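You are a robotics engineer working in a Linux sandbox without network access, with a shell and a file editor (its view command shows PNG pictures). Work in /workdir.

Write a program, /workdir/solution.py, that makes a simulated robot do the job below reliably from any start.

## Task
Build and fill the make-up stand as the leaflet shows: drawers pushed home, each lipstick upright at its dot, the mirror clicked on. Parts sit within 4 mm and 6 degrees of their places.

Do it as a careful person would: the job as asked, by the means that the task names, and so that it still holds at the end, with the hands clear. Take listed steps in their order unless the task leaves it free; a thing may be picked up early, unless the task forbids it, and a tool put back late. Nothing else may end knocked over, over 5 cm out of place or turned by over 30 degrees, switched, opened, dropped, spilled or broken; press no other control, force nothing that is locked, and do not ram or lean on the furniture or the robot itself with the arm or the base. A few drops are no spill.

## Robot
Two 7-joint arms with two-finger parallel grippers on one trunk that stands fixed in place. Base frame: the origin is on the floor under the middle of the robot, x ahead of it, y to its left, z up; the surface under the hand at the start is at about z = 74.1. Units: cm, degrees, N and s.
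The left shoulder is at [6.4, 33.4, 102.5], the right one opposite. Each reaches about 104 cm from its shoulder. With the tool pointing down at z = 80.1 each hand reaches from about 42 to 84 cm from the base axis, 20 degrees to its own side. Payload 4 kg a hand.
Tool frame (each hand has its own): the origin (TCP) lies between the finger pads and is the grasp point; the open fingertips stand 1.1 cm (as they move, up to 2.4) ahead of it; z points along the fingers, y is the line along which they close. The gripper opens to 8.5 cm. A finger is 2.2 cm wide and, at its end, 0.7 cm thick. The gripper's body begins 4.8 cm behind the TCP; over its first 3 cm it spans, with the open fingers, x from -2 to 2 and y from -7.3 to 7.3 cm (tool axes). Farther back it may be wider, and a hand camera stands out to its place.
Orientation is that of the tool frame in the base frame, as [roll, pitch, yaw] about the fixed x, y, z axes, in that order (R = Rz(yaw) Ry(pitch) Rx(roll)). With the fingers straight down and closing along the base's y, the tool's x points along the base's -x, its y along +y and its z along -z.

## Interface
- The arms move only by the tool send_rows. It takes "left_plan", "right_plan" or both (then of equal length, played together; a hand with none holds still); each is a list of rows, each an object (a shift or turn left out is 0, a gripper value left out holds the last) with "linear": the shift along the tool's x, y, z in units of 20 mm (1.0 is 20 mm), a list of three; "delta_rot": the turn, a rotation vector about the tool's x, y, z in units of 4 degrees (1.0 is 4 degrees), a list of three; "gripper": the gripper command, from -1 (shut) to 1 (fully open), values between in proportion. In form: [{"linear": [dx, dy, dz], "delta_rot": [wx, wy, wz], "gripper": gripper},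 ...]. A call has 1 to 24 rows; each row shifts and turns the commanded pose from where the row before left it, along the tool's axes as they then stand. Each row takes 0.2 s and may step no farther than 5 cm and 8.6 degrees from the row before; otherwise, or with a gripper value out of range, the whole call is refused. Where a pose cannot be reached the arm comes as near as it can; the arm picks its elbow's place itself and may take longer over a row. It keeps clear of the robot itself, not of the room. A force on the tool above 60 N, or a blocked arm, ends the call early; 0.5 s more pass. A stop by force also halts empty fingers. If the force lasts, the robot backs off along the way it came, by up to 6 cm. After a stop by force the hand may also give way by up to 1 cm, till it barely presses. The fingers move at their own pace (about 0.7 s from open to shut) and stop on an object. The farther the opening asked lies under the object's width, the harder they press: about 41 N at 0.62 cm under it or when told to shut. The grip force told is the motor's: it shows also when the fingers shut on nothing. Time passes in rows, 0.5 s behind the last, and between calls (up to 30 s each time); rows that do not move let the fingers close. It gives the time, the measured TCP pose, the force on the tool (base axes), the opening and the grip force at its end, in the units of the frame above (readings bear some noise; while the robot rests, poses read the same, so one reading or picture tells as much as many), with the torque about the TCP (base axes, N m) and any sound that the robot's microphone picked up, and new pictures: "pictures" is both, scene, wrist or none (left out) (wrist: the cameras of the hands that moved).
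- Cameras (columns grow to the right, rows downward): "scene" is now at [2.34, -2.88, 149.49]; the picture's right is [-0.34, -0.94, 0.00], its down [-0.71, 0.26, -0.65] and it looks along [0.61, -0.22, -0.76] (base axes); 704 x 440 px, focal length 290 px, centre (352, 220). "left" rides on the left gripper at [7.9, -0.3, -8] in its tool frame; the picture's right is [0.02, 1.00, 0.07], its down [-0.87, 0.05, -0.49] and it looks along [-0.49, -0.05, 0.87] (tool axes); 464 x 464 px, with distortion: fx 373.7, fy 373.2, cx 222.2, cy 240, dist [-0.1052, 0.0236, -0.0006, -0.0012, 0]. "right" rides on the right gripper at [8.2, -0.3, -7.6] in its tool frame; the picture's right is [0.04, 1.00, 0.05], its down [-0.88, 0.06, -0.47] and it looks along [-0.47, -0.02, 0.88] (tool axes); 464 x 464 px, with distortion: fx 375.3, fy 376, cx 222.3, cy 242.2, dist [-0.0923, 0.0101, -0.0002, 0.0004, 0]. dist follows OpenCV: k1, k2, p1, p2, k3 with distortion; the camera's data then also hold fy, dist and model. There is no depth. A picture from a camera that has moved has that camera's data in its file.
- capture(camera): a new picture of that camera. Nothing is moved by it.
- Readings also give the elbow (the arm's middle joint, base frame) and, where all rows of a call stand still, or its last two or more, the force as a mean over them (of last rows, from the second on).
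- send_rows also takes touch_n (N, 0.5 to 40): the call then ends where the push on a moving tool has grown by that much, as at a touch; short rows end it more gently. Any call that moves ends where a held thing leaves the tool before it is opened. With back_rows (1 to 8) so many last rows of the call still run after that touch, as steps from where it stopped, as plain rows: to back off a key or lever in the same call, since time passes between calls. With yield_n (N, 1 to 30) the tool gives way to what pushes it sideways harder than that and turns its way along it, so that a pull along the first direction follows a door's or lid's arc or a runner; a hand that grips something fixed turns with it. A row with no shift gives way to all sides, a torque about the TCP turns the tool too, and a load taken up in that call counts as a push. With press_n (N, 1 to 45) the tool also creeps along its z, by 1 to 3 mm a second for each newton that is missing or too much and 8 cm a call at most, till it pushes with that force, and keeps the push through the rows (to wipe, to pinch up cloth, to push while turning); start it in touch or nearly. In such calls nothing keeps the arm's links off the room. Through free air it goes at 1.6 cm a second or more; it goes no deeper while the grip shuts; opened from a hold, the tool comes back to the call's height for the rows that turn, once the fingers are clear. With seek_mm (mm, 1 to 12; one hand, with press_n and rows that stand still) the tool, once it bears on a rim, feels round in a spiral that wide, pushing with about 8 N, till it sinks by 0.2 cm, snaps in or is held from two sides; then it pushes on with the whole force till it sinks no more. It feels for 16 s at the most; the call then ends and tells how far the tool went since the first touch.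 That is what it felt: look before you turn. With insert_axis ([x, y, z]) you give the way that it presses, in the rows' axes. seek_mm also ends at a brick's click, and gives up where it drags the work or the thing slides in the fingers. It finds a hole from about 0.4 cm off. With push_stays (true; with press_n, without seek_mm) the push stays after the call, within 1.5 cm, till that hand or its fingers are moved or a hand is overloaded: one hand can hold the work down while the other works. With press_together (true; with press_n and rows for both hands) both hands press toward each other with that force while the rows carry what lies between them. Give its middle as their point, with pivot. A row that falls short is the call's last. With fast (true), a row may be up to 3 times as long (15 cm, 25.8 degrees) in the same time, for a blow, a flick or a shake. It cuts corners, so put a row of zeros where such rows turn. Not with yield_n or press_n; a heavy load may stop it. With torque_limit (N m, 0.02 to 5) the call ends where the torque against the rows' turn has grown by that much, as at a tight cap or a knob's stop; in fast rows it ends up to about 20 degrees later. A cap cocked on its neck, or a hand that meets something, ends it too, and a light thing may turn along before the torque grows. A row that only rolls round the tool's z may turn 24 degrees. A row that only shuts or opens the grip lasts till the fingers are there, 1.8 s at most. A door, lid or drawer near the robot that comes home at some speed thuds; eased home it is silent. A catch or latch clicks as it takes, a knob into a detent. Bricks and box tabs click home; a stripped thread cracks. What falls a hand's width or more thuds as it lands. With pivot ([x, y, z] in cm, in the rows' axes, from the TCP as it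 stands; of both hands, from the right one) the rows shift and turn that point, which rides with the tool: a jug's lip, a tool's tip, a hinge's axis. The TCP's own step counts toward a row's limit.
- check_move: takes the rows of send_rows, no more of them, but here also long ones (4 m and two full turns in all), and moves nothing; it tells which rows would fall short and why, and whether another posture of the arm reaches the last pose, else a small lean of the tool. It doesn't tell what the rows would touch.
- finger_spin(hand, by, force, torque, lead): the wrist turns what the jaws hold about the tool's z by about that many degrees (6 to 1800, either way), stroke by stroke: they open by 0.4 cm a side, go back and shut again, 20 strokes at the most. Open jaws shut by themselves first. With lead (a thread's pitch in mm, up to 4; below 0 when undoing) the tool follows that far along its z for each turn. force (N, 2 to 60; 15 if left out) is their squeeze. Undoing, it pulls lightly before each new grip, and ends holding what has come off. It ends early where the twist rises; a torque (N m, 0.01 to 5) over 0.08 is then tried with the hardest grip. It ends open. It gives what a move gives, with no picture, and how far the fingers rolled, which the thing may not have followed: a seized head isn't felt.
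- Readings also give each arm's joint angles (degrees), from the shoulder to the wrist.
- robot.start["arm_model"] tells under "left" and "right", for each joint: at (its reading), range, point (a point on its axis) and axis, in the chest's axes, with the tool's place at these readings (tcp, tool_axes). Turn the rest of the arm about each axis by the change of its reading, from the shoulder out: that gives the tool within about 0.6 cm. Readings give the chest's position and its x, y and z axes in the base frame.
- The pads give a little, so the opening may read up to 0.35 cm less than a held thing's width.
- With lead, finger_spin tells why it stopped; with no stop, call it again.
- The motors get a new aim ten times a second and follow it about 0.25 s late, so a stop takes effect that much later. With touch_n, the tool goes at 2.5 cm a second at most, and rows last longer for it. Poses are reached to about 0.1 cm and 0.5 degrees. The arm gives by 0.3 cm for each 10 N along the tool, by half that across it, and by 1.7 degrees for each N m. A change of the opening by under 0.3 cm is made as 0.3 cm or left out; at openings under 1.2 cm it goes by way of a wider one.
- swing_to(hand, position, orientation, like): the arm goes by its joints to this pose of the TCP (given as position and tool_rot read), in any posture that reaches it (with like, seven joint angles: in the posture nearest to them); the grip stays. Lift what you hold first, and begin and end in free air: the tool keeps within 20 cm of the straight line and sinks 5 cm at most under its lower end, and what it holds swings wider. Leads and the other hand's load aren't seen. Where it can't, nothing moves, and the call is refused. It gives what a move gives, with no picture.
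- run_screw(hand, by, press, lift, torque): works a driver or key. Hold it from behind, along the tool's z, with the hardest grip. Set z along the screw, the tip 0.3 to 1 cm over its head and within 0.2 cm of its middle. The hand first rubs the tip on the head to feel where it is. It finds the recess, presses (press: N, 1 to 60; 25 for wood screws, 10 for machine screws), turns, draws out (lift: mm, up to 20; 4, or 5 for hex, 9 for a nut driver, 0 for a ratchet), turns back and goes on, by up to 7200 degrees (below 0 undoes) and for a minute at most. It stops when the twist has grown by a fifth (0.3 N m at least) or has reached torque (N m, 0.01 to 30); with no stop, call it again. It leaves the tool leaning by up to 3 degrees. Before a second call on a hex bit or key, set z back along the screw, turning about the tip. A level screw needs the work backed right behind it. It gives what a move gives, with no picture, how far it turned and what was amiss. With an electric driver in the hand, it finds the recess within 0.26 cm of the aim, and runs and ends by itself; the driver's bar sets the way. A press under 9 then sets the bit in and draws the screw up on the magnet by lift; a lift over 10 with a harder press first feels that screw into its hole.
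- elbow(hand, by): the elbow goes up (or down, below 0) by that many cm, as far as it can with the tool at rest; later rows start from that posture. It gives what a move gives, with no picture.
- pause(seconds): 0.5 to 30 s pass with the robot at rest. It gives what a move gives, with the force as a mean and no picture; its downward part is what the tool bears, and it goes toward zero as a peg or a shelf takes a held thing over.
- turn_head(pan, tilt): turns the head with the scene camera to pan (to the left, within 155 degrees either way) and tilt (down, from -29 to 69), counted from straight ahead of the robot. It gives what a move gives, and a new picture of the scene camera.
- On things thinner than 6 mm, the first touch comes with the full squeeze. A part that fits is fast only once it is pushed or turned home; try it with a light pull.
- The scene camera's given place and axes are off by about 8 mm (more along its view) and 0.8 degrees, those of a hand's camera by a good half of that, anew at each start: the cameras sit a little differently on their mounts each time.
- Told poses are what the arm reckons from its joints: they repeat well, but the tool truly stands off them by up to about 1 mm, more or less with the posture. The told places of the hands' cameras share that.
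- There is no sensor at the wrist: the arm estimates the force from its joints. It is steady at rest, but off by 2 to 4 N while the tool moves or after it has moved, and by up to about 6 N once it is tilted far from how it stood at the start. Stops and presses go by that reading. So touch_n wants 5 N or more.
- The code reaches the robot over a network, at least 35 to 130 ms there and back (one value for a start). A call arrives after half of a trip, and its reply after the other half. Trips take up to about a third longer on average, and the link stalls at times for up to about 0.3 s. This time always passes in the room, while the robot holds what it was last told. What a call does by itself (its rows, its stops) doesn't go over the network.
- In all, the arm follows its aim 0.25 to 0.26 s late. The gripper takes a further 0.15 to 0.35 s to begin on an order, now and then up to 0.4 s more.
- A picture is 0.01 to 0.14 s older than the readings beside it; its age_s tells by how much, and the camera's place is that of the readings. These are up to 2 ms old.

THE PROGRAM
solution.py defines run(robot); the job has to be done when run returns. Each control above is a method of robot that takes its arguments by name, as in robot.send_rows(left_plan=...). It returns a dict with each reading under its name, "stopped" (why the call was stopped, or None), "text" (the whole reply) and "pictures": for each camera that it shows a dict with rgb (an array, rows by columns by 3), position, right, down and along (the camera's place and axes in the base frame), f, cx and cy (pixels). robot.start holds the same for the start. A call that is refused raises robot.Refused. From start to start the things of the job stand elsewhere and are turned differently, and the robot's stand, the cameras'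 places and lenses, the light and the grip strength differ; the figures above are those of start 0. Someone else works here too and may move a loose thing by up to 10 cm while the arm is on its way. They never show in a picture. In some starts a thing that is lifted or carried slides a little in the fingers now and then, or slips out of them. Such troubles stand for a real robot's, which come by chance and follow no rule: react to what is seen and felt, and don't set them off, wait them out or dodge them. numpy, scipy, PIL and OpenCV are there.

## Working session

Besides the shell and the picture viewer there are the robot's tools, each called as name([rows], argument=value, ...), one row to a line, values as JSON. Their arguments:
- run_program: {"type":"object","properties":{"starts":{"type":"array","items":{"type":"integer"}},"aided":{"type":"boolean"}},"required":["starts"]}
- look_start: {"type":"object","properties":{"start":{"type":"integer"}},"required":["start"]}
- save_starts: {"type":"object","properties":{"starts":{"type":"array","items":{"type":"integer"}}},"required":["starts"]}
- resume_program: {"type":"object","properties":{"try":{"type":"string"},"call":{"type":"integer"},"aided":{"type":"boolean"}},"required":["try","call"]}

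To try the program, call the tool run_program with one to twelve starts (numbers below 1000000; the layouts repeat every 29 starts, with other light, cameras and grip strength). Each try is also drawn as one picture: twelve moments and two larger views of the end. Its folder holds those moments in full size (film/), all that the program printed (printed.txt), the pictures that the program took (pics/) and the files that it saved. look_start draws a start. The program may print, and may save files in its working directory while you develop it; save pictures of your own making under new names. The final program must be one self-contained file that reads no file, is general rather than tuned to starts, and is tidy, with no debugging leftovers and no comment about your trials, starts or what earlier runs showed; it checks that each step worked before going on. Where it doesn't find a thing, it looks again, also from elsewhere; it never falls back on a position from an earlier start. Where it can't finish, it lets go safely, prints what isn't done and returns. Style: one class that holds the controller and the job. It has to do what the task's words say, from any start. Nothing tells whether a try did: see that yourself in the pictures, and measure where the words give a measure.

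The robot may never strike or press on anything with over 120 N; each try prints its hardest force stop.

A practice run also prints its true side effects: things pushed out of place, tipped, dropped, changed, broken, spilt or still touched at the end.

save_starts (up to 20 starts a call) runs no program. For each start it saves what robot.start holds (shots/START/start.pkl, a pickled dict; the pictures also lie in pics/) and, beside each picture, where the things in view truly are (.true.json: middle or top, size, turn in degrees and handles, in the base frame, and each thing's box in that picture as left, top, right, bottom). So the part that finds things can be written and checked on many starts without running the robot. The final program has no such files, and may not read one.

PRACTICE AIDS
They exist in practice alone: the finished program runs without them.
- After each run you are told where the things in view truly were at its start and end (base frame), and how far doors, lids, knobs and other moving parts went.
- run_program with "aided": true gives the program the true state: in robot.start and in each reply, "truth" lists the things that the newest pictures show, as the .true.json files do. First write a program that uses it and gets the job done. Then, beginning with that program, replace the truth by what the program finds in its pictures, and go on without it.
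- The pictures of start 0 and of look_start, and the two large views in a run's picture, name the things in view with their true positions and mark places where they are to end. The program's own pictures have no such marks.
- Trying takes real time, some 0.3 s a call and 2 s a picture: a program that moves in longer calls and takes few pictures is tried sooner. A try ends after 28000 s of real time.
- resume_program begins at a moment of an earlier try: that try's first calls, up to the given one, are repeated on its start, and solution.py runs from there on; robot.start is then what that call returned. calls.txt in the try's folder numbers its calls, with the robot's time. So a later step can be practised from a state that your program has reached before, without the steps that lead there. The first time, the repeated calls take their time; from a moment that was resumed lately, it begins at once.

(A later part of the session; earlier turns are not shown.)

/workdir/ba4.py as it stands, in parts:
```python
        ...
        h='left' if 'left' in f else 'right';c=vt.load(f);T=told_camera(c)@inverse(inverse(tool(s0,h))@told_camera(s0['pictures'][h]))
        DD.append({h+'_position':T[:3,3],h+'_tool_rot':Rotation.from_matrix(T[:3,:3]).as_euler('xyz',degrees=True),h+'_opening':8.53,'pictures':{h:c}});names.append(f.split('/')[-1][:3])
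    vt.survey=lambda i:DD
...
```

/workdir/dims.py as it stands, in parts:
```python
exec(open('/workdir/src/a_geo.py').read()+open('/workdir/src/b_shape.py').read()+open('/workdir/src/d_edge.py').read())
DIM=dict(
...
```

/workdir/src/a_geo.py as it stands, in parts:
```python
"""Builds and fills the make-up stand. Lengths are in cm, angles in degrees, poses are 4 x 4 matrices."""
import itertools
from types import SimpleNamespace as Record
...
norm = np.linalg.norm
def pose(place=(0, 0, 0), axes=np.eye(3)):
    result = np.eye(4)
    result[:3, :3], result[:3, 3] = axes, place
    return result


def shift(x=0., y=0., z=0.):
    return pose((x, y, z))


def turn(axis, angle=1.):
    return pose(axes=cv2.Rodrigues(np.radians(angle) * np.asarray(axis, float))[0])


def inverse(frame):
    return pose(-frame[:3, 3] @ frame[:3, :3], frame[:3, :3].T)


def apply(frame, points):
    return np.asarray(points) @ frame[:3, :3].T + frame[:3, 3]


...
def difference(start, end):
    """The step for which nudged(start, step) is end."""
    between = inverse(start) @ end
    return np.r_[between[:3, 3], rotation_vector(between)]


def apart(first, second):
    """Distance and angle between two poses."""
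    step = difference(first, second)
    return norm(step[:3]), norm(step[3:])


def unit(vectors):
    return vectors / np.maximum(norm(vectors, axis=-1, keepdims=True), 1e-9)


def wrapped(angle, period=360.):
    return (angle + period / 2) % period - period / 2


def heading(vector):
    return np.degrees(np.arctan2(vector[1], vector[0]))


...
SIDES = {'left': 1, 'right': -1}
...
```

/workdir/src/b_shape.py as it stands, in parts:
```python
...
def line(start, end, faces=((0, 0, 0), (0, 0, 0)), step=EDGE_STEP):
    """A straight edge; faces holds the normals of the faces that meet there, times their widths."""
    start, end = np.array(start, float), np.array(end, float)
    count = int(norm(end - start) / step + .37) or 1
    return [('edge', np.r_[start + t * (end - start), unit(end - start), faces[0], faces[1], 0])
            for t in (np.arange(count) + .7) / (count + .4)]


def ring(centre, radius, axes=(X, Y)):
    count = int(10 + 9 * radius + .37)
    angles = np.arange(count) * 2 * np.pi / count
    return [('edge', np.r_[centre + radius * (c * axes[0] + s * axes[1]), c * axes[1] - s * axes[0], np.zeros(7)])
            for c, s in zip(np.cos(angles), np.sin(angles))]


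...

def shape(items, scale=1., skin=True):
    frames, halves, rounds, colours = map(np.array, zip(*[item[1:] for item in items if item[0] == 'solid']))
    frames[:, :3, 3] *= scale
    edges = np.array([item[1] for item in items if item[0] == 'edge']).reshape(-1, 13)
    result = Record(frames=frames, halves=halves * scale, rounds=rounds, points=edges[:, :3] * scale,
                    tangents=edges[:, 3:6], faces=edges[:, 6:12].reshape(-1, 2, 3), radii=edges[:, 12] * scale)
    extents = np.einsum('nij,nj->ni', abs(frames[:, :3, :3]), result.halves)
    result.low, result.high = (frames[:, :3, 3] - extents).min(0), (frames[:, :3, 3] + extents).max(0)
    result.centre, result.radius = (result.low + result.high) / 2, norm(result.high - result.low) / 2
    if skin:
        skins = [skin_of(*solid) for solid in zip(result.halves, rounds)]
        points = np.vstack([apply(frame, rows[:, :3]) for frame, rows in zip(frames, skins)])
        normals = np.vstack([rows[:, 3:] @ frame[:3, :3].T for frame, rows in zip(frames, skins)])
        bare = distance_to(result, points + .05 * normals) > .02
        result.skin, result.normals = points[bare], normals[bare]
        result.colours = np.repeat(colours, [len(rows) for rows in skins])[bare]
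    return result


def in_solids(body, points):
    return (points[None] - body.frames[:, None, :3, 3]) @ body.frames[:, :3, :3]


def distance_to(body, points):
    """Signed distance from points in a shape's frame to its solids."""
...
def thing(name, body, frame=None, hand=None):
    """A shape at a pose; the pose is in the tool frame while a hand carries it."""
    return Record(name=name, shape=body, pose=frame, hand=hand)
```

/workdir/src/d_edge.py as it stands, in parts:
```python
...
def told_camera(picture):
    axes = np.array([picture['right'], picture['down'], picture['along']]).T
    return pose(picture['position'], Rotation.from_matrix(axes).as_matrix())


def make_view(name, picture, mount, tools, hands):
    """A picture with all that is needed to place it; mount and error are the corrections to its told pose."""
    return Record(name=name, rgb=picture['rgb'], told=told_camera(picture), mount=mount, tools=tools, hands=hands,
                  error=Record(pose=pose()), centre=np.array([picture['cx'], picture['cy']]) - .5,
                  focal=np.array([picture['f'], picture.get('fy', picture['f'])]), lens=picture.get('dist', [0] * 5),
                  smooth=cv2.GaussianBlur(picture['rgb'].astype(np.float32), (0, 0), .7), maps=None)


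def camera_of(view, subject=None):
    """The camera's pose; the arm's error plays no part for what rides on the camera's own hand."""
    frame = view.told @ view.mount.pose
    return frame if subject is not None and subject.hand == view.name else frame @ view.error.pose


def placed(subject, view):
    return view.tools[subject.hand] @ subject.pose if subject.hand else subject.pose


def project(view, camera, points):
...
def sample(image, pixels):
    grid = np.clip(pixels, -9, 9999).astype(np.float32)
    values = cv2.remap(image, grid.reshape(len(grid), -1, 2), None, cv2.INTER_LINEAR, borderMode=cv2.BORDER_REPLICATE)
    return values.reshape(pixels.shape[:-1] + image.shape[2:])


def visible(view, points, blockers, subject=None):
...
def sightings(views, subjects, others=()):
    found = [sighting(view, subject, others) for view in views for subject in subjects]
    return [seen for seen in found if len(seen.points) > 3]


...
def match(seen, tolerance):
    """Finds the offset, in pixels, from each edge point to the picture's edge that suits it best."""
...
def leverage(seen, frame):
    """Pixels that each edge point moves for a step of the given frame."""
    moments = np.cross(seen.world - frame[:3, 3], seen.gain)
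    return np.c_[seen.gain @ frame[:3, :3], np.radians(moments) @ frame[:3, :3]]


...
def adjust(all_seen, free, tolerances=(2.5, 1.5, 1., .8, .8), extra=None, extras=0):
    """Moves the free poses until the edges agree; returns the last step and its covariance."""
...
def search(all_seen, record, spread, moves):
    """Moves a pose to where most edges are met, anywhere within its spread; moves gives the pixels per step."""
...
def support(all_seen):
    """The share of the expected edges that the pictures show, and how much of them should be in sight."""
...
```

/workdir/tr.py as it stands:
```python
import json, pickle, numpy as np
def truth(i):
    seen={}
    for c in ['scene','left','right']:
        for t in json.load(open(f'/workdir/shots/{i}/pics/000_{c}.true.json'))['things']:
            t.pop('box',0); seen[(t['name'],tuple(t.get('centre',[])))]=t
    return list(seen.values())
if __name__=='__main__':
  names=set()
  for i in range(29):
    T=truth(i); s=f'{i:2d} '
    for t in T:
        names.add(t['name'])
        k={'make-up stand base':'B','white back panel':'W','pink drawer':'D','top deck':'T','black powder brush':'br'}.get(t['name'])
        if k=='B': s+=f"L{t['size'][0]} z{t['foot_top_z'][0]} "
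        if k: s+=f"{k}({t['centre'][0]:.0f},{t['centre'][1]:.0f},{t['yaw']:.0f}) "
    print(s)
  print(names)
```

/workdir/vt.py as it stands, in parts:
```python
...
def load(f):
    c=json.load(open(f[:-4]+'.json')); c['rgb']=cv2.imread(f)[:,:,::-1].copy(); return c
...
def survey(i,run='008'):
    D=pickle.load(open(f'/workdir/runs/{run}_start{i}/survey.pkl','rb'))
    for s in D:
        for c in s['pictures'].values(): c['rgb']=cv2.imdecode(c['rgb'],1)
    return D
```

View /workdir/v/a.jpg

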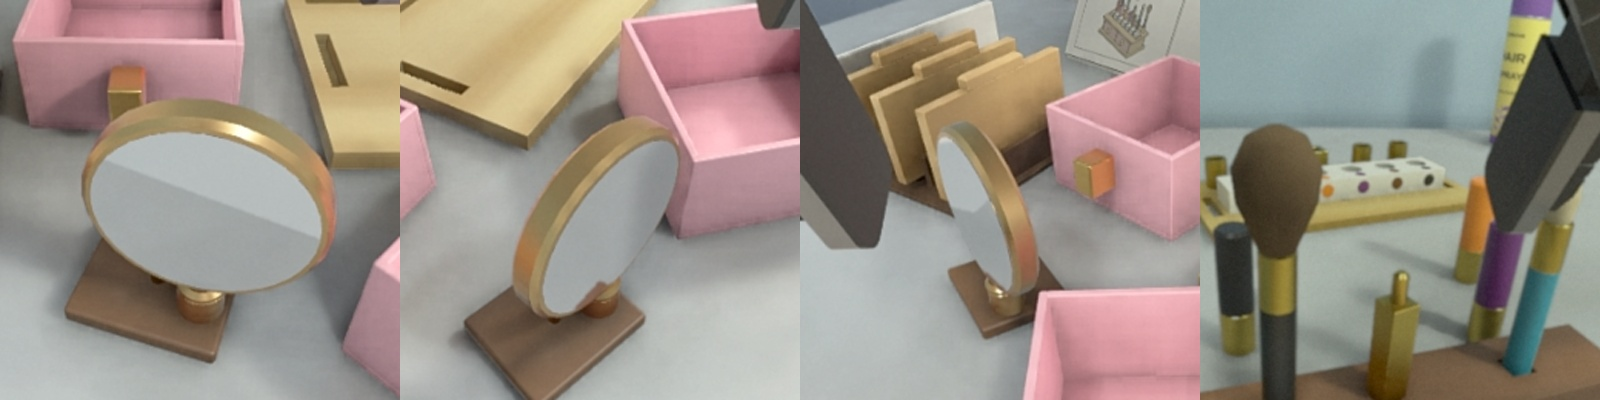

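```bash
cd /workdir && cat > src/c_parts.py <<'E'


# ---------------------------------------------------------------- the parts
# Each part's frame lies at the middle of its foot, as the part sits in the stand: x along the stand, y to its rear.
# The sizes are nominal; the kit's true scale is measured in the pictures.

SLOTS = (-11.8, 0., 11.8)
HOLES = (-9., -5.4, -1.8, 1.8, 5.4, 9.)
CUPS = {'powder brush': (-10., 10.), 'shadow brush': (-5.6, 5.6)}
SHADES = ('ruby', 'rose', 'coral', 'plum', 'cocoa', 'onyx')
SLOT_Y, GROOVE_Y, HOLE_Y, DOT_Y, CUP_Y = .1, 6.55, .1, -1.68, 5.2
BASE_TOP, TAB, STOREY, DECK_TOP, HOLDER_TOP, CUP_TOP, POST_TOP = 1.4, .8, 5.8, .9, 2.9, 3.7, 7.


def base_items():
    items = box(13.2, 7.5, (.22, BASE_TOP), 'wood') + box(12.4, 6.7, (0, .22), '', False)
    return items + rim(0, GROOVE_Y, BASE_TOP, 12.05, .335) + sum((rim(x, SLOT_Y, BASE_TOP, .44, 2.55) for x in SLOTS), [])


def upright_items():
    items = [item for item in box(.4, 6, (TAB, TAB + STOREY), 'wood') if item[0] == 'solid' or abs(item[1][1]) > 2.5]
    return items + [item for item in box(.38, 2.48, (.05, 7.3), 'wood')
                    if item[0] == 'solid' or not TAB < item[1][2] < TAB + STOREY]


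def deck_items():
    items = box(13.2, (-6.6, 7.4), (0, DECK_TOP), 'wood') + box(10.8, (-2.4, 1.8), (DECK_TOP, HOLDER_TOP), 'white')
    items += box(1.18, (CUP_Y - 1.18, CUP_Y + 1.18), (DECK_TOP, CUP_TOP), 'brass') + rim(0, CUP_Y, CUP_TOP, .64, .64)
    for x in SLOTS[::2]:
        items += rim(x, 0, DECK_TOP, .44, 2.55)
    for x in HOLES:
        items += ring((x, HOLE_Y, HOLDER_TOP), 1.) + ring((x, DOT_Y, HOLDER_TOP), .47)
    for x in sum(CUPS.values(), ()):
        items += rod(x, CUP_Y, (DECK_TOP, CUP_TOP), .9, 'brass')
    return items


def drawer_items():
    items = [item for item in box(5.35, 6, (0, 5.45), 'pink') if item[0] == 'edge'] + rim(0, 0, 5.45, 4.96, 5.61)
    for side in (-1, 1):
        items += box((4.96 * side, 5.35 * side), 6, (0, 5.45), 'pink', False)
        items += box(5.35, (5.61 * side, 6 * side), (0, 5.45), 'pink', False)
    return items + box(5.35, 6, (0, .4), 'pink', False) + box(.75, (-7.95, -6), (2.05, 4.1), 'brass')


def lipstick_items(shade):
    items = rod(0, 0, (0, 2.55), .94, 'brass') + rod(0, 0, (2.55, 7.1), .94, shade)
    return items + ring(.05 * Z, .92) + ring(2.55 * Z, .94) + ring(7.08 * Z, .92)


def brush_items(handle, head, heights, radii):
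    items = rod(0, 0, (0, 7.5), .6, handle) + rod(0, 0, (7.5, 9.5), .6, 'brass') + ring(.05 * Z, .58) + ring(7.5 * Z, .6)
    for low, high, radius in zip(heights, heights[1:], radii):
        items += rod(0, 0, (low, high), radius, head, False)
    return items


def mirror_items():
    disc = shift(z=5.9) @ turn(X, 90)
    items = [('solid', disc, np.array([4, 4, .3]), True, 'brass'), ('solid', disc, np.array([3.65, 3.65, .5]), True, '')]
    for radius, y in ((4, -.3), (4, .3), (3.65, -.5), (3.65, .5)):
        items += ring((0, y, 5.9), radius, (X, Z))
    return items + rod(0, 0, (0, 1.4), .8, 'brass') + ring(.05 * Z, .78) + rod(0, 0, (1.4, 2), .5, 'brass', False)


def leaflet_items():
    board = box(21, (0, .3), (0, 32), 'paper')
    return board + box(21, (.3, 3), (1, 31), '', False)


def kinds_of(scale):
    """For each kind of thing: its shape, how many ways round it looks the same, and how it stands at the start."""
    raised = shift(z=.4 * scale)
    table = {
        'base': (base_items(), 1, pose()),
        'upright': (upright_items(), 2, raised),
        'back panel': (box(12, .3, (.03, 6.5), 'white'), 2, raised),
        'deck': (deck_items(), 1, pose()),
        'drawer': (drawer_items(), 1, pose()),
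        'powder brush': (brush_items('onyx', 'sable', (9.5, 10.6, 12.8, 13.4), (.9, 1.3, .9)), ROUND, raised),
        'shadow brush': (brush_items('teal', 'cream', (9.5, 11.1, 11.8), (.55, .35)), ROUND, raised),
        'post': (box(.6, .6, (0, POST_TOP), 'brass') + rod(0, 0, (POST_TOP, 8.25), .27, 'brass'), 4, raised),
        'mirror': (mirror_items(), 2, raised),
        'leaflet': (leaflet_items(), 1, turn(X, -15)),
        **{shade + ' lipstick': (lipstick_items(shade), ROUND, pose()) for shade in SHADES}}
    return {name: Record(shape=shape(items, 1 if name == 'leaflet' else scale), symmetry=symmetry, stance=stance)
            for name, (items, symmetry, stance) in table.items()}


def fingertip(opening):
    """How far the fingertips stand ahead of the TCP."""
    return np.sqrt(5.749 ** 2 - (opening / 2 - .57) ** 2) - 3.3


@functools.lru_cache(maxsize=None)
def hand_shape(opening):
    gap, tip = opening / 2, fingertip(opening)
    boxes = [(2, min(6.3 + gap / 2, 7.4), (-9.8, -6.4)), ((-5.4, -3), 1.5, (-12.3, -8.2)),
             ((6.4, 9.9), 1.7, (-11.6, -7.6)), ((3, 8), 1.7, (-14, -10.5)), ((3.8, 7.6), 4.7, (-17, -14))]
    items = rod(0, 0, (-14, -8.5), 3.9, '', False) + rod(0, 0, (-36, -14), 4.9, '', False)
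    for side in (-1, 1):
        def span(inner, outer):
            return side * inner, side * min(outer, 7.4)

        boxes += [(1.1, span(gap, gap + .7), (tip - 3.75, tip)), (.8, span(gap + .1, gap + 1.25), (tip - 4.2, tip - .65)),
                  (1.35, span(gap + .1, gap + 3), (tip - 5.8, tip - 4.2)),
                  (1.95, span(gap + .1, gap + 1.4), (tip - 5.8, tip - 4.4)),
                  (1.95, span(min(gap + .1, gap / 2 + .4), gap + 4.4), (-6.4, tip - 5.6)),
                  (1.95, span(3, 6.3 + gap / 2), (-6.4, -4.6))]
        for x, y in ((1.103, .156), (1.103, .664), (-1.088, .005)):
            items += line((x, side * (gap + y), tip - 3.4), (x, side * (gap + y), tip - .5), step=.2)
        items += line((-.7, side * gap, tip + .01), (.7, side * gap, tip + .01), step=.15)
        for z in (tip - .272, tip - 3.732):
            items += line((1.08, side * (gap + .18), z), (1.08, side * (gap + .6), z), step=.05)
    return shape(items + sum((box(*limits, '', False) for limits in boxes), []), skin=False)
E
sed -i 's/^import itertools/import functools\nimport itertools/' src/a_geo.py
sed -i "s/^SHADES = /ROUND = 24\nSHADES = /" src/c_parts.py
cat > src/e_find.py <<'E'


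# ---------------------------------------------------------------- finding things by their colours
# A colour is told against the table's: log ratios of red to green and of green to blue, and log brightness.

COLOURS = {  # name: (middle, spread)
    'table': ((0, 0, -.1), (.07, .08, .25)), 'white': ((.03, .05, .45), (.08, .1, .17)),
    'paper': ((.12, .18, .2), (.1, .14, .25)), 'dark': ((.28, .22, -.6), (.13, .12, .35)),
    'wood': ((.24, .46, 0), (.14, .14, .45)), 'brass': ((.26, .7, -.3), (.15, .27, .5)),
    'pink': ((.42, .01, .15), (.14, .09, .35)), 'sable': ((.3, .23, -.26), (.1, .1, .3)),
    'cream': ((.13, .22, .3), (.1, .1, .3)), 'teal': ((-.75, 0, -.4), (.3, .14, .35)),
    'ruby': ((1.34, -.16, 0), (.3, .2, .35)), 'rose': ((.48, -.17, .15), (.14, .1, .35)),
    'coral': ((.62, .55, .25), (.15, .17, .3)), 'plum': ((.54, -.63, -.34), (.2, .2, .35)),
    'cocoa': ((.45, .28, -.53), (.14, .13, .3)), 'onyx': ((.05, .03, -1.25), (.14, .14, .3))}
CELL = .4
GRID_ORIGIN, GRID_CELLS = np.array([20., -90.]), (248, 464)


def table_colour(views, height):
    """The commonest colour that one camera sees at the table's height, as log RGB."""
    points = np.stack(np.meshgrid(np.arange(50., 90), np.arange(-45., 50), height), -1).reshape(-1, 3)
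    logs = np.log(4 + np.vstack([sample(view.smooth, project(view, camera_of(view), points))[visible(view, points, [])]
                                 for view in views]))
    hues = logs - logs.mean(1, keepdims=True)
    alike = max((norm(hues - hue, axis=1) < .05 for hue in hues[::len(hues) // 200 + 1]), key=np.sum)
    return hues[alike].mean(0) + np.median(logs[alike].mean(1))


def uncovered(view, things):
    """A mask of the pixels that show neither a hand nor one of the things."""
    mask, camera = np.ones(view.rgb.shape[:2], np.float32), camera_of(view)
    square = np.array(list(itertools.product((-1, 1), repeat=3)))
    circle = np.array([(np.cos(a), np.sin(a), z) for a in np.arange(8) * np.pi / 4 for z in (-1, 1)])
    for blocker in list(things) + view.hands:
        body = blocker.shape
        for frame, half, is_round in zip(placed(blocker, view) @ body.frames, body.halves, body.rounds):
            corners = apply(frame, (circle if is_round else square) * (half + .15))
            if apply(inverse(camera), corners)[:, 2].min() > 1:
                outline = cv2.convexHull(np.clip(project(view, camera, corners), -3000, 3000).astype(np.int32))
                cv2.fillConvexPoly(mask, outline, 0)
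    return mask


def tones(view):
    """A view's colours against the table's, with the fall of the light over the picture taken out."""
    if view.tones is None:
        red, green, blue = cv2.split(np.log(view.smooth + 4) - view.mount.table.astype(np.float32))
        level = np.maximum(np.maximum(red, green), blue)
        bare = (np.hypot(red - green, green - blue) < .1) * (abs(level) < .8) * uncovered(view, [])
        sums = cv2.GaussianBlur(cv2.resize(np.dstack([bare * level, bare]), (29, 29), interpolation=cv2.INTER_AREA), (0, 0), 3)
        level -= cv2.resize(sums[..., 0] / (sums[..., 1] + .03), level.shape[::-1])
        view.tones = np.dstack([red - green, green - blue, level])
    return view.tones


def misfit(values, colour):
    middle, spread = np.float32(COLOURS[colour])
    return (values - middle) ** 2 @ spread ** -2


def likeness(values, colour):
    """How surely each of the tones is that colour, rather than the table's or some other."""
    own = np.exp(-.5 * np.minimum(misfit(values, colour), 50))
    return own / (own + np.exp(-.5 * np.minimum(misfit(values, 'table'), 50)) + .02)


def layer_maker(views, known, height):
    """Returns a function that maps, over the table, where all views show a colour at a height above it."""
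    masks = [uncovered(view, known) for view in views]
    knots = GRID_ORIGIN + CELL * (8 * np.stack(np.indices(np.array(GRID_CELLS) // 8), -1) + 3.5)

    @functools.lru_cache(maxsize=None)
    def pictures(colour):
        return [np.dstack([likeness(tones(view), colour) * mask, mask]) for view, mask in zip(views, masks)]

    @functools.lru_cache(maxsize=None)
    def layer(colour, z):
        points = np.dstack([knots, np.full(knots.shape[:2], height + z)])
        sums = sum(cv2.remap(picture, cv2.resize(np.clip(project(view, camera_of(view), points), -9999, 9999)
                                                 .astype(np.float32), GRID_CELLS[::-1]), None, cv2.INTER_LINEAR)
                   for view, picture in zip(views, pictures(colour)))
        return sums[..., 0] / (sums[..., 1] + .6)

    return layer


def spread_out(points, count):
    """Indices of so many points that lie far from each other."""
    chosen, distances = [], np.full(len(points), np.inf)
    for _ in range(min(count, len(points))):
        chosen.append(distances.argmax())
        distances = np.minimum(distances, norm(points - points[chosen[-1]], axis=1))
    return np.array(chosen, int)


def proposals(body, stance, period, layer, height, count):
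    """The poses over the table at which a shape's colours are met best."""
    points, normals = apply(stance, body.skin), body.normals @ stance[:3, :3].T
    usable = (body.colours != '') & (normals[:, 2] > -.5)
    usable &= (body.colours != 'white') | (points[:, 2] > points[body.colours == 'white', 2].max(initial=0) - .1)
    beside = usable & (normals[:, 2] < .5) & (distance_to(body, body.skin + body.normals) > .8)
    marks = []
    for chosen, depth, weight in ((usable, -.25, 1.), (beside, 1., -.6)):
        places, colours = (points + depth * normals)[chosen], body.colours[chosen]
        picks = spread_out(places, 36)
        marks += [(places[i], weight / len(picks) * np.pad(layer(colours[i], round(places[i, 2] / .7) * .7), 90))
                  for i in picks]
    yaws = np.arange(0, period, min(15., 45 / norm(points[:, :2], axis=1).max()))
    scores = np.zeros((len(yaws),) + GRID_CELLS, np.float32)
    for score, yaw in zip(scores, yaws):
        cells = np.rint(apply(turn(Z, yaw), [place for place, _ in marks]) / CELL).astype(int) + 90
        for (i, j, _), (_, padded) in zip(cells, marks):
            score += padded[i:i + GRID_CELLS[0], j:j + GRID_CELLS[1]]
    found = []
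    for _ in range(count):
        k, i, j = np.unravel_index(scores.argmax(), scores.shape)
        found.append((scores[k, i, j], shift(*(GRID_ORIGIN + CELL * np.array([i, j])), height) @ turn(Z, yaws[k]) @ stance))
        scores[abs(wrapped(yaws - yaws[k], period)) < 20, max(i - 3, 0):i + 4, max(j - 3, 0):j + 4] = 0
    return found


def colour_match(subject, views, others):
    """How well the views show a thing's colours where it should be."""
    body, total, count = subject.shape, 0., 1e-9
    picks = np.flatnonzero(~np.isin(body.colours, ('', 'white')))[::len(body.skin) // 300 + 1]
    for view in views:
        frame, camera = placed(subject, view), camera_of(view, subject)
        points = apply(frame, body.skin[picks])
        seen = (body.normals[picks] @ frame[:3, :3].T * unit(camera[:3, 3] - points)).sum(1) > .3
        seen &= visible(view, points, [subject] + [o for o in others if o is not subject], subject)
        for colour in set(body.colours[picks][seen]):
            pixels = project(view, camera, points[seen & (body.colours[picks] == colour)])
            total, count = total + likeness(sample(tones(view), pixels), colour).sum(), count + len(pixels)
    return total / count if len(picks) else 1.
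E
sed -i 's/maps=None/tones=None/' src/d_edge.py
cat > dev.py <<'E'
import glob,pickle,time,sys
exec(''.join(open(f).read() for f in sorted(glob.glob('/workdir/src/[a-e]_*.py'))))
np.set_printoptions(precision=2,suppress=True,linewidth=200)
def overlay(view,all_seen,k=2):
    im=cv2.resize((255*(view.rgb[:,:,::-1]/255)**.8).astype(np.uint8),None,fx=k,fy=k,interpolation=cv2.INTER_CUBIC)
    for s in all_seen:
        if s.view is view:
            match(s,1.)
            for p,o,w in zip(s.pixels,s.offsets,s.strength):
                cv2.circle(im,tuple(np.rint(((p+.5)*k-.5)*8).astype(int).tolist()),8,(0,255,0) if abs(o)<1 and w>.4 else (0,0,255),-1,cv2.LINE_AA,3)
    return im
def tool(s,h): return pose(s[h+'_position'],Rotation.from_euler('xyz',s[h+'_tool_rot'],degrees=True).as_matrix())
def wire(im,view,body,F,k=1,col=(0,255,255)):
    C=camera_of(view)
    for f,h,r in zip(F@body.frames,body.halves,body.rounds):
        P=np.array([(np.cos(a),np.sin(a),z) for a in np.arange(16)*np.pi/8 for z in (-1,1)]) if r else np.array(list(itertools.product((-1,1),repeat=3)))
        P=apply(f,P*h)
        if apply(inverse(C),P)[:,2].min()>1: cv2.polylines(im,[cv2.convexHull((project(view,C,P)*k).astype(np.int32))],True,col,1,cv2.LINE_AA)
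def sheet(ims,cols,f='/workdir/v/a.jpg'):
    ims=list(ims)
    while len(ims)%cols: ims.append(0*ims[0])
    cv2.imwrite(f,np.vstack([np.hstack(ims[i:i+cols]) for i in range(0,len(ims),cols)]),[1,92])
def ray(v,u):
    K=np.array([[v.focal[0],0,v.centre[0]],[0,v.focal[1],v.centre[1]],[0,0,1]])
    x=cv2.undistortPoints(np.array([[u]],float),K,np.array(v.lens,float))[0,0];C=camera_of(v);return C[:3,3],unit(C[:3,:3]@np.r_[x,1])
E
ls runs/006_start1; head -60 runs/006_start1/calls.txt | cut -c1-200 | tail -12; cat runs/006_start1/printed.txt | tail -12 | cut -c1-250
```

```text
calls.txt
film
film.png
hand.pkl
pics
printed.txt
solution.py
34 41.6 s send_rows
35 42.5 s send_rows
36 42.5 s capture
37 45.5 s send_rows
38 46.3 s send_rows
39 46.4 s capture
40 47.7 s send_rows
41 48.4 s send_rows
42 48.5 s capture
43 49.8 s send_rows
44 50.6 s send_rows
45 50.7 s capture
1 38.1 [54.98, 9.98, 99.98] [179.5, -0.3, 0.2] [1.0, 0.1, 0.4] 8.53 0.0
move left [ 55.  10. 100.] err [ 0.02  0.03 -0.03] [ 0.1 -0.2 -0.3] [26.8, 33.9, 3.5, 67.9, -2.0, 78.5, -23.8] [-0.3, -1.0, 0.5] 2.92 39.5
-0.3 40.3 [55.02, 10.03, 99.99] [-179.9, 0.2, 0.3] [-0.2, -1.1, 0.6] 2.92 0.0
move left [ 55.  10. 100.] err [ 0.01  0.03 -0.01] [-0.   0.3  0.2] [26.9, 33.5, 3.4, 68.6, -1.8, 77.7, -23.5] [-0.8, 0.0, -0.9] 0.0 41.6
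-1 42.5 [55.01, 10.03, 99.99] [180.0, -0.3, -0.2] [-0.8, -0.1, -1.0] 0.0 29.7
move left [ 55.  10. 100.] err [ 0.   -0.08  0.  ] [-0.  -0.   0.1] [37.8, 34.6, 23.8, 68.7, -13.4, 79.3, -105.2] [0.6, -0.7, 0.3] 8.53 45.5
1 46.3 [55.0, 9.95, 99.99] [180.0, 0.0, 89.9] [0.1, -1.8, 1.0] 8.53 0.1
move left [ 55.  10. 100.] err [ 0.01  0.06 -0.01] [-0.   0.1  0.1] [37.7, 34.6, 23.8, 68.9, -13.4, 79.2, -105.1] [0.1, 0.0, -0.5] 3.0 47.7
-0.3 48.4 [55.01, 10.06, 99.99] [180.0, -0.1, 89.9] [0.0, -0.3, -0.4] 3.0 0.0
move left [ 55.  10. 100.] err [ 0.01 -0.05 -0.02] [-0.   0.1  0.1] [37.8, 34.6, 23.8, 68.8, -13.4, 79.2, -105.2] [-1.3, 0.2, -0.3] 0.0 49.8
-1 50.6 [55.01, 9.96, 99.98] [180.0, -0.1, 89.9] [-1.3, 0.3, -0.4] 0.0 31.6
dict_keys(['stopped', 'text', 'taken', 'pictures']) taken
```

```bash
cd /workdir && cat > /tmp/h.py <<'E'
import sys; sys.path.insert(0,'/workdir')
from dev import *
import vt
ims=[]
for n,yaw,o in (('035',0,8.53),('039',0,2.92),('046',90,8.53),('049',90,3.),('053',90,0.)):
    c=vt.load(f'runs/006_start1/pics/{n}_right.png'); v=make_view('right',c,Record(pose=pose()),{},[])
    F=shift(55,10,100)@turn(Z,yaw)@turn(X,180)
    h=thing('h',hand_shape(o),F); fit(h,[v],[.4,.4,.4,0,0,0])
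    im=cv2.resize((255*(c['rgb'][:,:,::-1]/255)**.6).astype(np.uint8),None,fx=2,fy=2,interpolation=cv2.INTER_CUBIC); wire(im,v,h.shape,h.pose,2)
    u=(project(v,camera_of(v),apply(h.pose,[1,0,-6]))*2).astype(int); im=np.pad(im,((300,300),(300,300),(0,0)))
    ims.append(im[u[1]+40:u[1]+540,u[0]+110:u[0]+490])
sheet(ims[:2]+ims[3:],4)
E
python /tmp/h.py
```

```text
(no output)
```

View /workdir/v/a.jpg

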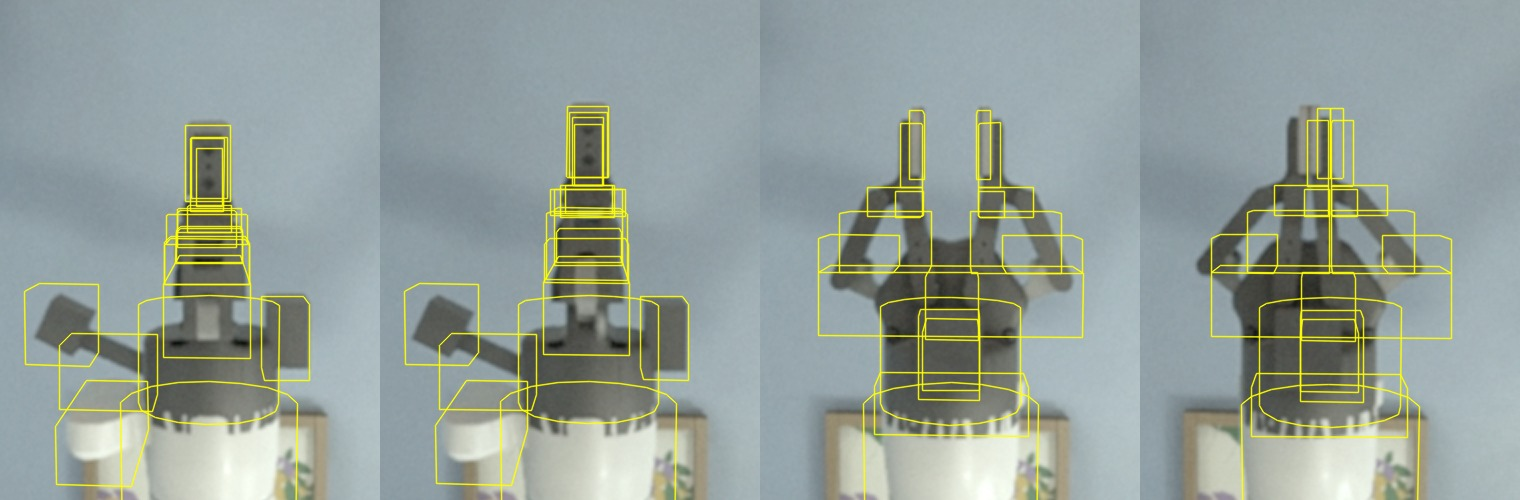

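```bash
cd /workdir && python - <<'E'
import re
def sub(f,a,b):
    s=open(f).read(); assert a in s,(f,a); open(f,'w').write(s.replace(a,b))
f='src/c_parts.py'
sub(f,"(2, min(6.3 + gap / 2, 7.4), (-9.8, -6.4))","(2, 6.3 + gap / 4, (-9.8, -4.75))")
sub(f,"""(1.95, span(min(gap + .1, gap / 2 + .4), gap + 4.4), (-6.4, tip - 5.6)),
                  (1.95, span(3, 6.3 + gap / 2), (-6.4, -4.6))]""","(1.95, span(.7 * gap + .2, gap + 4.4), (-4.75, tip - 5.6))]")
sub(f,"def kinds_of(scale):","def all_kinds():")
sub(f,"shift(z=.4 * scale)","shift(z=.38)")
sub(f,"shape(items, 1 if name == 'leaflet' else scale)","shape(items)")
f='src/b_shape.py'
sub(f,"def shape(items, scale=1., skin=True):","def shape(items, skin=True):")
sub(f,"    frames[:, :3, 3] *= scale\n","")
sub(f,"""halves=halves * scale, rounds=rounds, points=edges[:, :3] * scale,
                    tangents=edges[:, 3:6], faces=edges[:, 6:12].reshape(-1, 2, 3), radii=edges[:, 12] * scale)""","""halves=halves, rounds=rounds, points=edges[:, :3], tangents=edges[:, 3:6],
                    faces=edges[:, 6:12].reshape(-1, 2, 3), radii=edges[:, 12])""")
sub(f,"def in_solids(","""def rescale(body, factor):
    body.radius *= factor
    for lengths in (body.frames[:, :3, 3], body.halves, body.points, body.radii, body.low, body.high, body.centre, body.skin):
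        lengths *= factor


def in_solids(""")
E
cat > sub.py <<'E'
def sub(f,a,b,n=1):
    f='/workdir/'+f if '.' in f else __import__('glob').glob(f'/workdir/src/{f}_*.py')[0]
    s=open(f).read(); assert s.count(a)==n or (n==0 and a in s),(f,s.count(a),a); open(f,'w').write(s.replace(a,b))
def redef(f,name,text):
    """replace a function or method by name"""
    import re,glob
    f=glob.glob(f'/workdir/src/{f}_*.py')[0]; L=open(f).read().split('\n')
    i=[k for k,l in enumerate(L) if re.match(r'( {4})?def '+name+r'\(',l)]; assert len(i)==1,(name,i); i=i[0]
    ind=len(L[i])-len(L[i].lstrip()); j=i+1
    while j<len(L) and (not L[j].strip() or len(L[j])-len(L[j].lstrip())>ind): j+=1
    while not L[j-1].strip(): j-=1
    new=text.strip('\n').split('\n') if text.strip() else []
    if not new:
        while j<len(L) and not L[j].strip(): j+=1
    open(f,'w').write('\n'.join(L[:i]+new+L[j:]))
E
cat > /tmp/p.py <<'E'
import sys; sys.path.insert(0,'/workdir')
from dev import *
import vt
from tr import truth
LEVEL=np.array([1,1,0,0,0,6.])
class P:
    def __init__(self,D):
        s0=D[0]
        self.mounts={h:Record(pose=pose(),told=inverse(tool(s0,h))@told_camera(s0['pictures'][h])) for h in SIDES}
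        self.views=[]
        for s in D:
            for h in SIDES:
                c=s['pictures'][h]
                self.views.append(make_view(h,c,self.mounts[h],{h:told_camera(c)@inverse(self.mounts[h].told)},[thing('hand',hand_shape(s[h+'_opening']),pose(),h)]))
        self.kinds=all_kinds(); self.scale=1; self.resize(.96); self.height=74.1; self.things=[]
    def resize(self,f):
        self.scale*=f
        for n,k in self.kinds.items():
            if n!='leaflet': rescale(k.shape,f)
    def fingers(self,views): return [s for v in views for s in sightings([v],v.hands[:1])]
    def find(self,name,spread,wide=False,count=6,views=None):
        views=views or self.views
        kind=self.kinds[name]; layer=layer_maker(views,self.things,self.height); out=[]
        t0=time.time()
        pr=proposals(kind.shape,kind.stance,360/kind.symmetry,layer,self.height,count); t1=time.time()
        for score,frame in pr:
            if score<.5*pr[0][0]: break
            part=thing(name,kind.shape,frame)
            if not wide: adjust(sightings(views,[part],self.things),[(part,np.array(spread,float),frame)],(3,2))
            r=fit(part,views,spread,self.things,wide)
            out.append((r.support,colour_match(part,views,self.things),score,r.amount,part))
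        out.sort(key=lambda o:-o[0]*o[1]); b=out[0]; self.things.append(b[4])
        sec=[o for o in out if apart(o[4].pose,b[4].pose)[0]>.5 or (kind.symmetry==1 and apart(o[4].pose,b[4].pose)[1]>20)]
        b[4].info=f"{np.array(b[:3])} n{b[3]:.0f} 2nd {np.array(sec[0][:3]) if sec else ''} t{t1-t0:.1f}+{time.time()-t1:.1f}"
        return b[4]
    def calibrate(self):
        views=self.views
        for h,m in self.mounts.items():
            own=[v for v in views if v.name==h]; F=self.fingers(own[1:4])
            search(F,m,[.4,.4,.5,.1,.1,.4],lambda s:-leverage(s,camera_of(s.view,s.subject)))
            adjust(self.fingers(own),[(m,np.full(6,.5),pose())])
            m.table=table_colour(own,self.height)
        for n in ('base','deck','drawer','drawer'): self.find(n,[.5,.5,.8,0,0,3],True)
        self.height=np.median([t.pose[2,3] for t in self.things])
        def extra(s): return (s.subject.hand is None)*np.c_[.03*((s.world-s.subject.pose[:3,3])*s.gain).sum(1),s.gain[:,2]]
        for tol in (5,4,3,2,1.5,1,.8,.8):
            for t in self.things: t.pose=shift(z=self.height-t.pose[2,3])@t.pose
            free=[(m,np.full(6,.5),pose()) for m in self.mounts.values()]+[(v.error,np.array([.04]*3+[.06]*3),pose()) for v in views]+[(t,LEVEL,t.pose) for t in self.things]
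            A=sightings(views,self.things,self.things)
            step,_=adjust(A+self.fingers(views),free,(tol,),extra,2)
            self.resize(1+.03*step[-2]); self.height+=step[-1]
        return support(A)[0],support(self.fingers(views))[0]
RUNS=[(9,'010'),(25,'010'),(2,'011'),(7,'011'),(12,'011'),(21,'011'),(29,'011')]
if __name__=='__main__':
  for i,run in RUNS:
    t0=time.time(); p=P(vt.survey(i,run)); t1=time.time(); r=p.calibrate(); T=truth(i)
    print(i,np.round(r,2),round(p.scale*26.4,2),T[0]['size'][0],round(p.height,2),T[0]['foot_top_z'],round(t1-t0,1),round(time.time()-t1,1))
    for t in p.things: print('   ',t.name,t.pose[:2,3],round(heading(t.pose[:,0])),t.info)
    for v in p.views: v.smooth=v.tones=None
    pickle.dump(p.__dict__,open(f'/tmp/p{i}.pkl','wb'))
E
python /tmp/p.py
```

```text
9 [0.8  0.85] 25.65 25.8 73.83 [73.8, 75.1] 0.2 9.3
    base [ 84.762 -11.878] 20 [0.697 0.941 0.76 ] n1932 2nd [0.597 0.913 0.649] t0.9+1.1
    deck [ 93.059 -39.999] 2 [0.646 0.922 0.461] n1701 2nd [0.482 0.702 0.325] t1.1+1.1
    drawer [59.985 10.77 ] 4 [0.691 0.889 0.565] n1328 2nd [0.67  0.878 0.526] t0.8+0.7
    drawer [80.192 17.254] -130 [0.611 0.902 0.525] n1051 2nd [0.594 0.914 0.552] t0.9+0.7
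25 [0.88 0.91] 25.47 25.4 74.11 [74.2, 75.6] 0.2 9.7
    base [60.909 18.614] 139 [0.833 0.962 0.799] n1960 2nd [0.661 0.913 0.687] t0.9+1.3
    deck [93.277 -7.119] 119 [0.806 0.914 0.5  ] n2189 2nd [0.569 0.829 0.362] t1.3+1.7
    drawer [62.56  41.675] -83 [0.731 0.875 0.54 ] n1098 2nd [0.7   0.868 0.533] t1.0+0.6
    drawer [46.833 40.348] -70 [0.67  0.841 0.57 ] n734 2nd [0.637 0.841 0.53 ] t0.8+0.5
2 [0.81 0.91] 25.88 25.9 74.1 [74.1, 75.5] 0.2 9.8
    base [65.135 18.899] -78 [0.628 0.943 0.79 ] n2229 2nd [0.543 0.939 0.646] t0.8+1.2
    deck [85.611 -8.286] -178 [0.59  0.848 0.538] n2944 2nd [0.449 0.761 0.492] t1.1+1.8
    drawer [65.69  41.999] 101 [0.636 0.94  0.571] n1043 2nd [0.637 0.917 0.484] t1.0+0.7
    drawer [45.522 28.345] -168 [0.637 0.917 0.484] n753 2nd [0.604 0.921 0.517] t0.7+0.6
7 [0.82 0.9 ] 25.48 25.5 74.43 [74.3, 75.6] 0.2 9.9
    base [70.585 16.157] 101 [0.708 0.934 0.776] n2272 2nd [0.544 0.922 0.631] t0.9+1.2
    deck [ 77.881 -12.647] 121 [0.769 0.844 0.493] n3691 2nd [0.532 0.679 0.377] t1.0+2.1
    drawer [64.704 35.702] -74 [0.735 0.895 0.535] n1078 2nd [0.708 0.897 0.518] t0.8+0.6
    drawer [50.462 23.236] 18 [0.67  0.876 0.405] n1043 2nd [0.644 0.87  0.51 ] t0.6+0.6
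12 [0.82 0.92] 25.8 25.9 74.3 [74.1, 75.5] 0.2 9.3
    base [ 75.023 -17.117] -41 [0.694 0.949 0.809] n1974 2nd [0.441 0.823 0.808] t0.9+1.2
    deck [ 85.887 -44.054] -179 [0.686 0.838 0.447] n2124 2nd [0.51  0.721 0.397] t1.0+1.3
    drawer [61.697  5.586] 68 [0.707 0.921 0.556] n1183 2nd [0.686 0.937 0.498] t0.8+0.9
    drawer [83.294 -0.117] -102 [0.686 0.937 0.498] n947 2nd [0.665 0.929 0.443] t0.7+0.7
21 [0.84 0.89] 25.64 25.7 74.78 [74.8, 76.2] 0.2 9.6
    base [69.03  8.82] 15 [0.653 0.92  0.679] n2252 2nd [0.563 0.902 0.67 ] t0.9+1.2
    deck [95.812 -8.392] 98 [0.611 0.893 0.466] n2012 2nd [0.565 0.888 0.361] t1.0+1.4
    drawer [71.595 25.302] -78 [0.755 0.94  0.544] n1324 2nd [0.739 0.937 0.449] t1.0+0.8
    drawer [50.458 27.653] 4 [0.731 0.935 0.56 ] n939 2nd [0.707 0.938 0.518] t0.8+0.6
29 [0.7  0.63] 25.46 25.4 75.16 [74.1, 75.4] 0.2 9.5
    base [ 64.496 -16.298] 159 [0.719 0.911 0.7  ] n2159 2nd [0.595 0.881 0.646] t0.8+1.2
    deck [ 68.246 -49.911] -76 [0.693 0.807 0.414] n2641 2nd [0.514 0.655 0.334] t0.9+1.4
    drawer [51.334  4.649] -120 [0.595 0.892 0.488] n993 2nd [0.562 0.886 0.475] t0.8+0.7
    drawer [72.792  2.463] -85 [0.562 0.886 0.475] n1351 2nd [0.537 0.898 0.391] t0.8+1.0
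```

```bash
cd /workdir && cp /tmp/p.py p0.py && cat > /tmp/q.py <<'E'
import sys; sys.path.insert(0,'/workdir')
from p0 import *
ims=[]
for i,run in RUNS+[(k,'008') for k in (0,3,4,17,22)]:
  D=vt.survey(i,run); p=P(D if run!='008' else D[:5]); s=f'{i} '
  for h,m in p.mounts.items():
    own=[v for v in p.views if v.name==h]
    for sel in (own[1:4],own[1:3],own):
        m.pose=pose(); F=p.fingers(sel)
        search(F,m,[.4,.4,.5,.1,.1,.4],lambda s:-leverage(s,camera_of(s.view,s.subject)))
        F=p.fingers(own); adjust(F,[(m,np.full(6,.5),pose())]); s+=f'{support(F)[0]:.2f} '
        if i==29 and sel is not own and len(sel)==3: ims+=[overlay(v,F,1)[200:] for v in own[1:3]]
    s+=str(difference(pose(),m.pose).round(2))+' '
  print(s)
sheet(ims,4)
E
python /tmp/q.py
```

```text
9 0.86 0.86 0.86 [ 0.07 -0.39  0.49  0.66 -0.05  0.29] 0.85 0.85 0.85 [-0.07  0.02  0.79  0.34  0.05  0.12] 
25 0.91 0.91 0.91 [-0.33 -0.56  0.19  0.52 -0.68  0.32] 0.92 0.92 0.92 [ 0.04  0.28  0.09  0.7   0.16 -0.35] 
2 0.90 0.90 0.90 [ 0.19 -0.16  0.49  0.69  0.27 -0.13] 0.93 0.93 0.93 [-0.15  0.43  0.45  0.68 -0.13  0.06] 
7 0.89 0.89 0.89 [ 0.41  0.34 -0.45  0.58 -0.26  0.54] 0.92 0.92 0.92 [ 0.22  0.29  0.14  0.44  0.25 -0.33] 
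12 0.92 0.92 0.92 [-0.1   0.6  -0.22 -0.17  0.26 -0.17] 0.93 0.93 0.93 [-0.    0.19 -0.79  0.75 -0.13 -0.58] 
21 0.92 0.92 0.92 [ 0.33  0.16 -0.47  0.73  0.06 -0.5 ] 0.88 0.88 0.88 [ 0.24  0.32 -0.38 -0.2   0.19  0.09] 
29 0.92 0.92 0.92 [ 0.24 -0.49 -1.06  0.76 -0.32 -0.01] 0.29 0.88 0.30 [-0.25  0.52 -0.21  0.03 -0.1  -0.18] 
0 0.95 0.95 0.95 [-0.06  0.05 -0.09  0.78  0.    0.34] 0.90 0.90 0.90 [-0.17  0.51  0.11  0.58 -0.2  -0.2 ] 
3 0.92 0.92 0.92 [ 0.46 -0.03 -0.25  0.85  0.43 -0.55] 0.85 0.85 0.85 [-0.33  0.35 -0.38  0.35  0.07 -0.27] 
4 0.91 0.91 0.91 [-0.49 -0.24  0.74  0.36 -0.02 -0.34] 0.85 0.85 0.85 [ 0.21  0.47  0.01  0.12  0.57 -0.53] 
17 0.90 0.90 0.90 [ 0.37 -0.06 -0.03  0.26 -0.22 -0.16] 0.91 0.91 0.91 [-0.1   0.13 -0.86  0.45 -0.19 -0.15] 
22 0.94 0.94 0.94 [-0.03  0.03  0.6   0.37  0.1  -0.27] 0.92 0.92 0.92 [-0.39  0.21 -0.3   0.91  0.27  0.08] 
```

View /workdir/v/a.jpg

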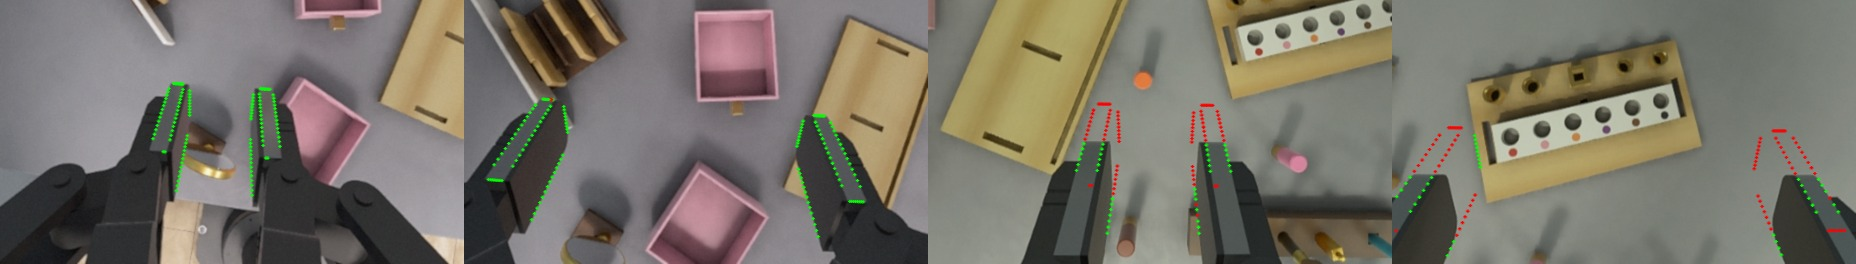

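```bash
cd /workdir && python - <<'E'
from sub import *
sub('c',"""        for z in (tip - .272, tip - 3.732):
            items += line((1.08, side * (gap + .18), z), (1.08, side * (gap + .6), z), step=.05)""","""        for x, z in ((1.06, tip - .272), (1.1, tip - 3.732)):
            items += line((x, side * (gap + .18), z), (x, side * (gap + .6), z), step=.05)""")
sub('p0.py',"""            search(F,m,[.4,.4,.5,.1,.1,.4],lambda s:-leverage(s,camera_of(s.view,s.subject)))
            adjust(self.fingers(own),[(m,np.full(6,.5),pose())])
""","""            tries=[]
            for y in (-.7,0,.7):
                m.pose=shift(y=y); search(self.fingers(own[1:3]),m,[.4,.3,.5,.1,.1,.4],lambda s:-leverage(s,camera_of(s.view,s.subject)))
                F=self.fingers(own[1:4]); adjust(F,[(m,np.full(6,.5),pose())]); tries.append((support(F)[0],m.pose))
            m.pose=max(tries,key=lambda t:t[0])[1]
""")
E
cat > /tmp/q.py <<'E'
import sys; sys.path.insert(0,'/workdir')
from p0 import *
for i,run in RUNS:
    p=P(vt.survey(i,run)); r=p.calibrate(); T=truth(i)
    print(i,np.round(r,2),round(p.scale*26.4,2),T[0]['size'][0],round(p.height,2),T[0]['foot_top_z'],p.things[0].pose[:2,3]-T[0]['centre'][:2])
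    for v in p.views: v.smooth=v.tones=None
    pickle.dump(p.__dict__,open(f'/tmp/p{i}.pkl','wb'))
E
python /tmp/q.py
cat >> p0.py <<'E'
def cached(i):
    p=P.__new__(P); p.__dict__=pickle.load(open(f'/tmp/p{i}.pkl','rb'))
    for v in p.views: v.smooth=cv2.GaussianBlur(v.rgb.astype(np.float32),(0,0),.7)
    return p
E
python - <<'E'
from p0 import *
p=cached(25); V=[p.views[k] for k in (4,6,8)]
sheet([cv2.resize(v.rgb[:300,:,::-1],None,fx=1.25,fy=1.25) for v in V],3)
E
```

```text
9 [0.81 0.86] 25.65 25.8 73.84 [73.8, 75.1] [-0.045  0.022]
25 [0.88 0.92] 25.46 25.4 74.12 [74.2, 75.6] [0.18  0.015]
2 [0.85 0.92] 25.89 25.9 74.02 [74.1, 75.5] [ 0.068 -0.023]
7 [0.88 0.91] 25.49 25.5 74.33 [74.3, 75.6] [0.018 0.008]
12 [0.89 0.93] 25.84 25.9 74.13 [74.1, 75.5] [0.049 0.073]
21 [0.87 0.9 ] 25.66 25.7 74.67 [74.8, 76.2] [ 0.084 -0.106]
29 [0.87 0.91] 25.33 25.4 74.1 [74.1, 75.4] [ 0.04 -0.  ]
```

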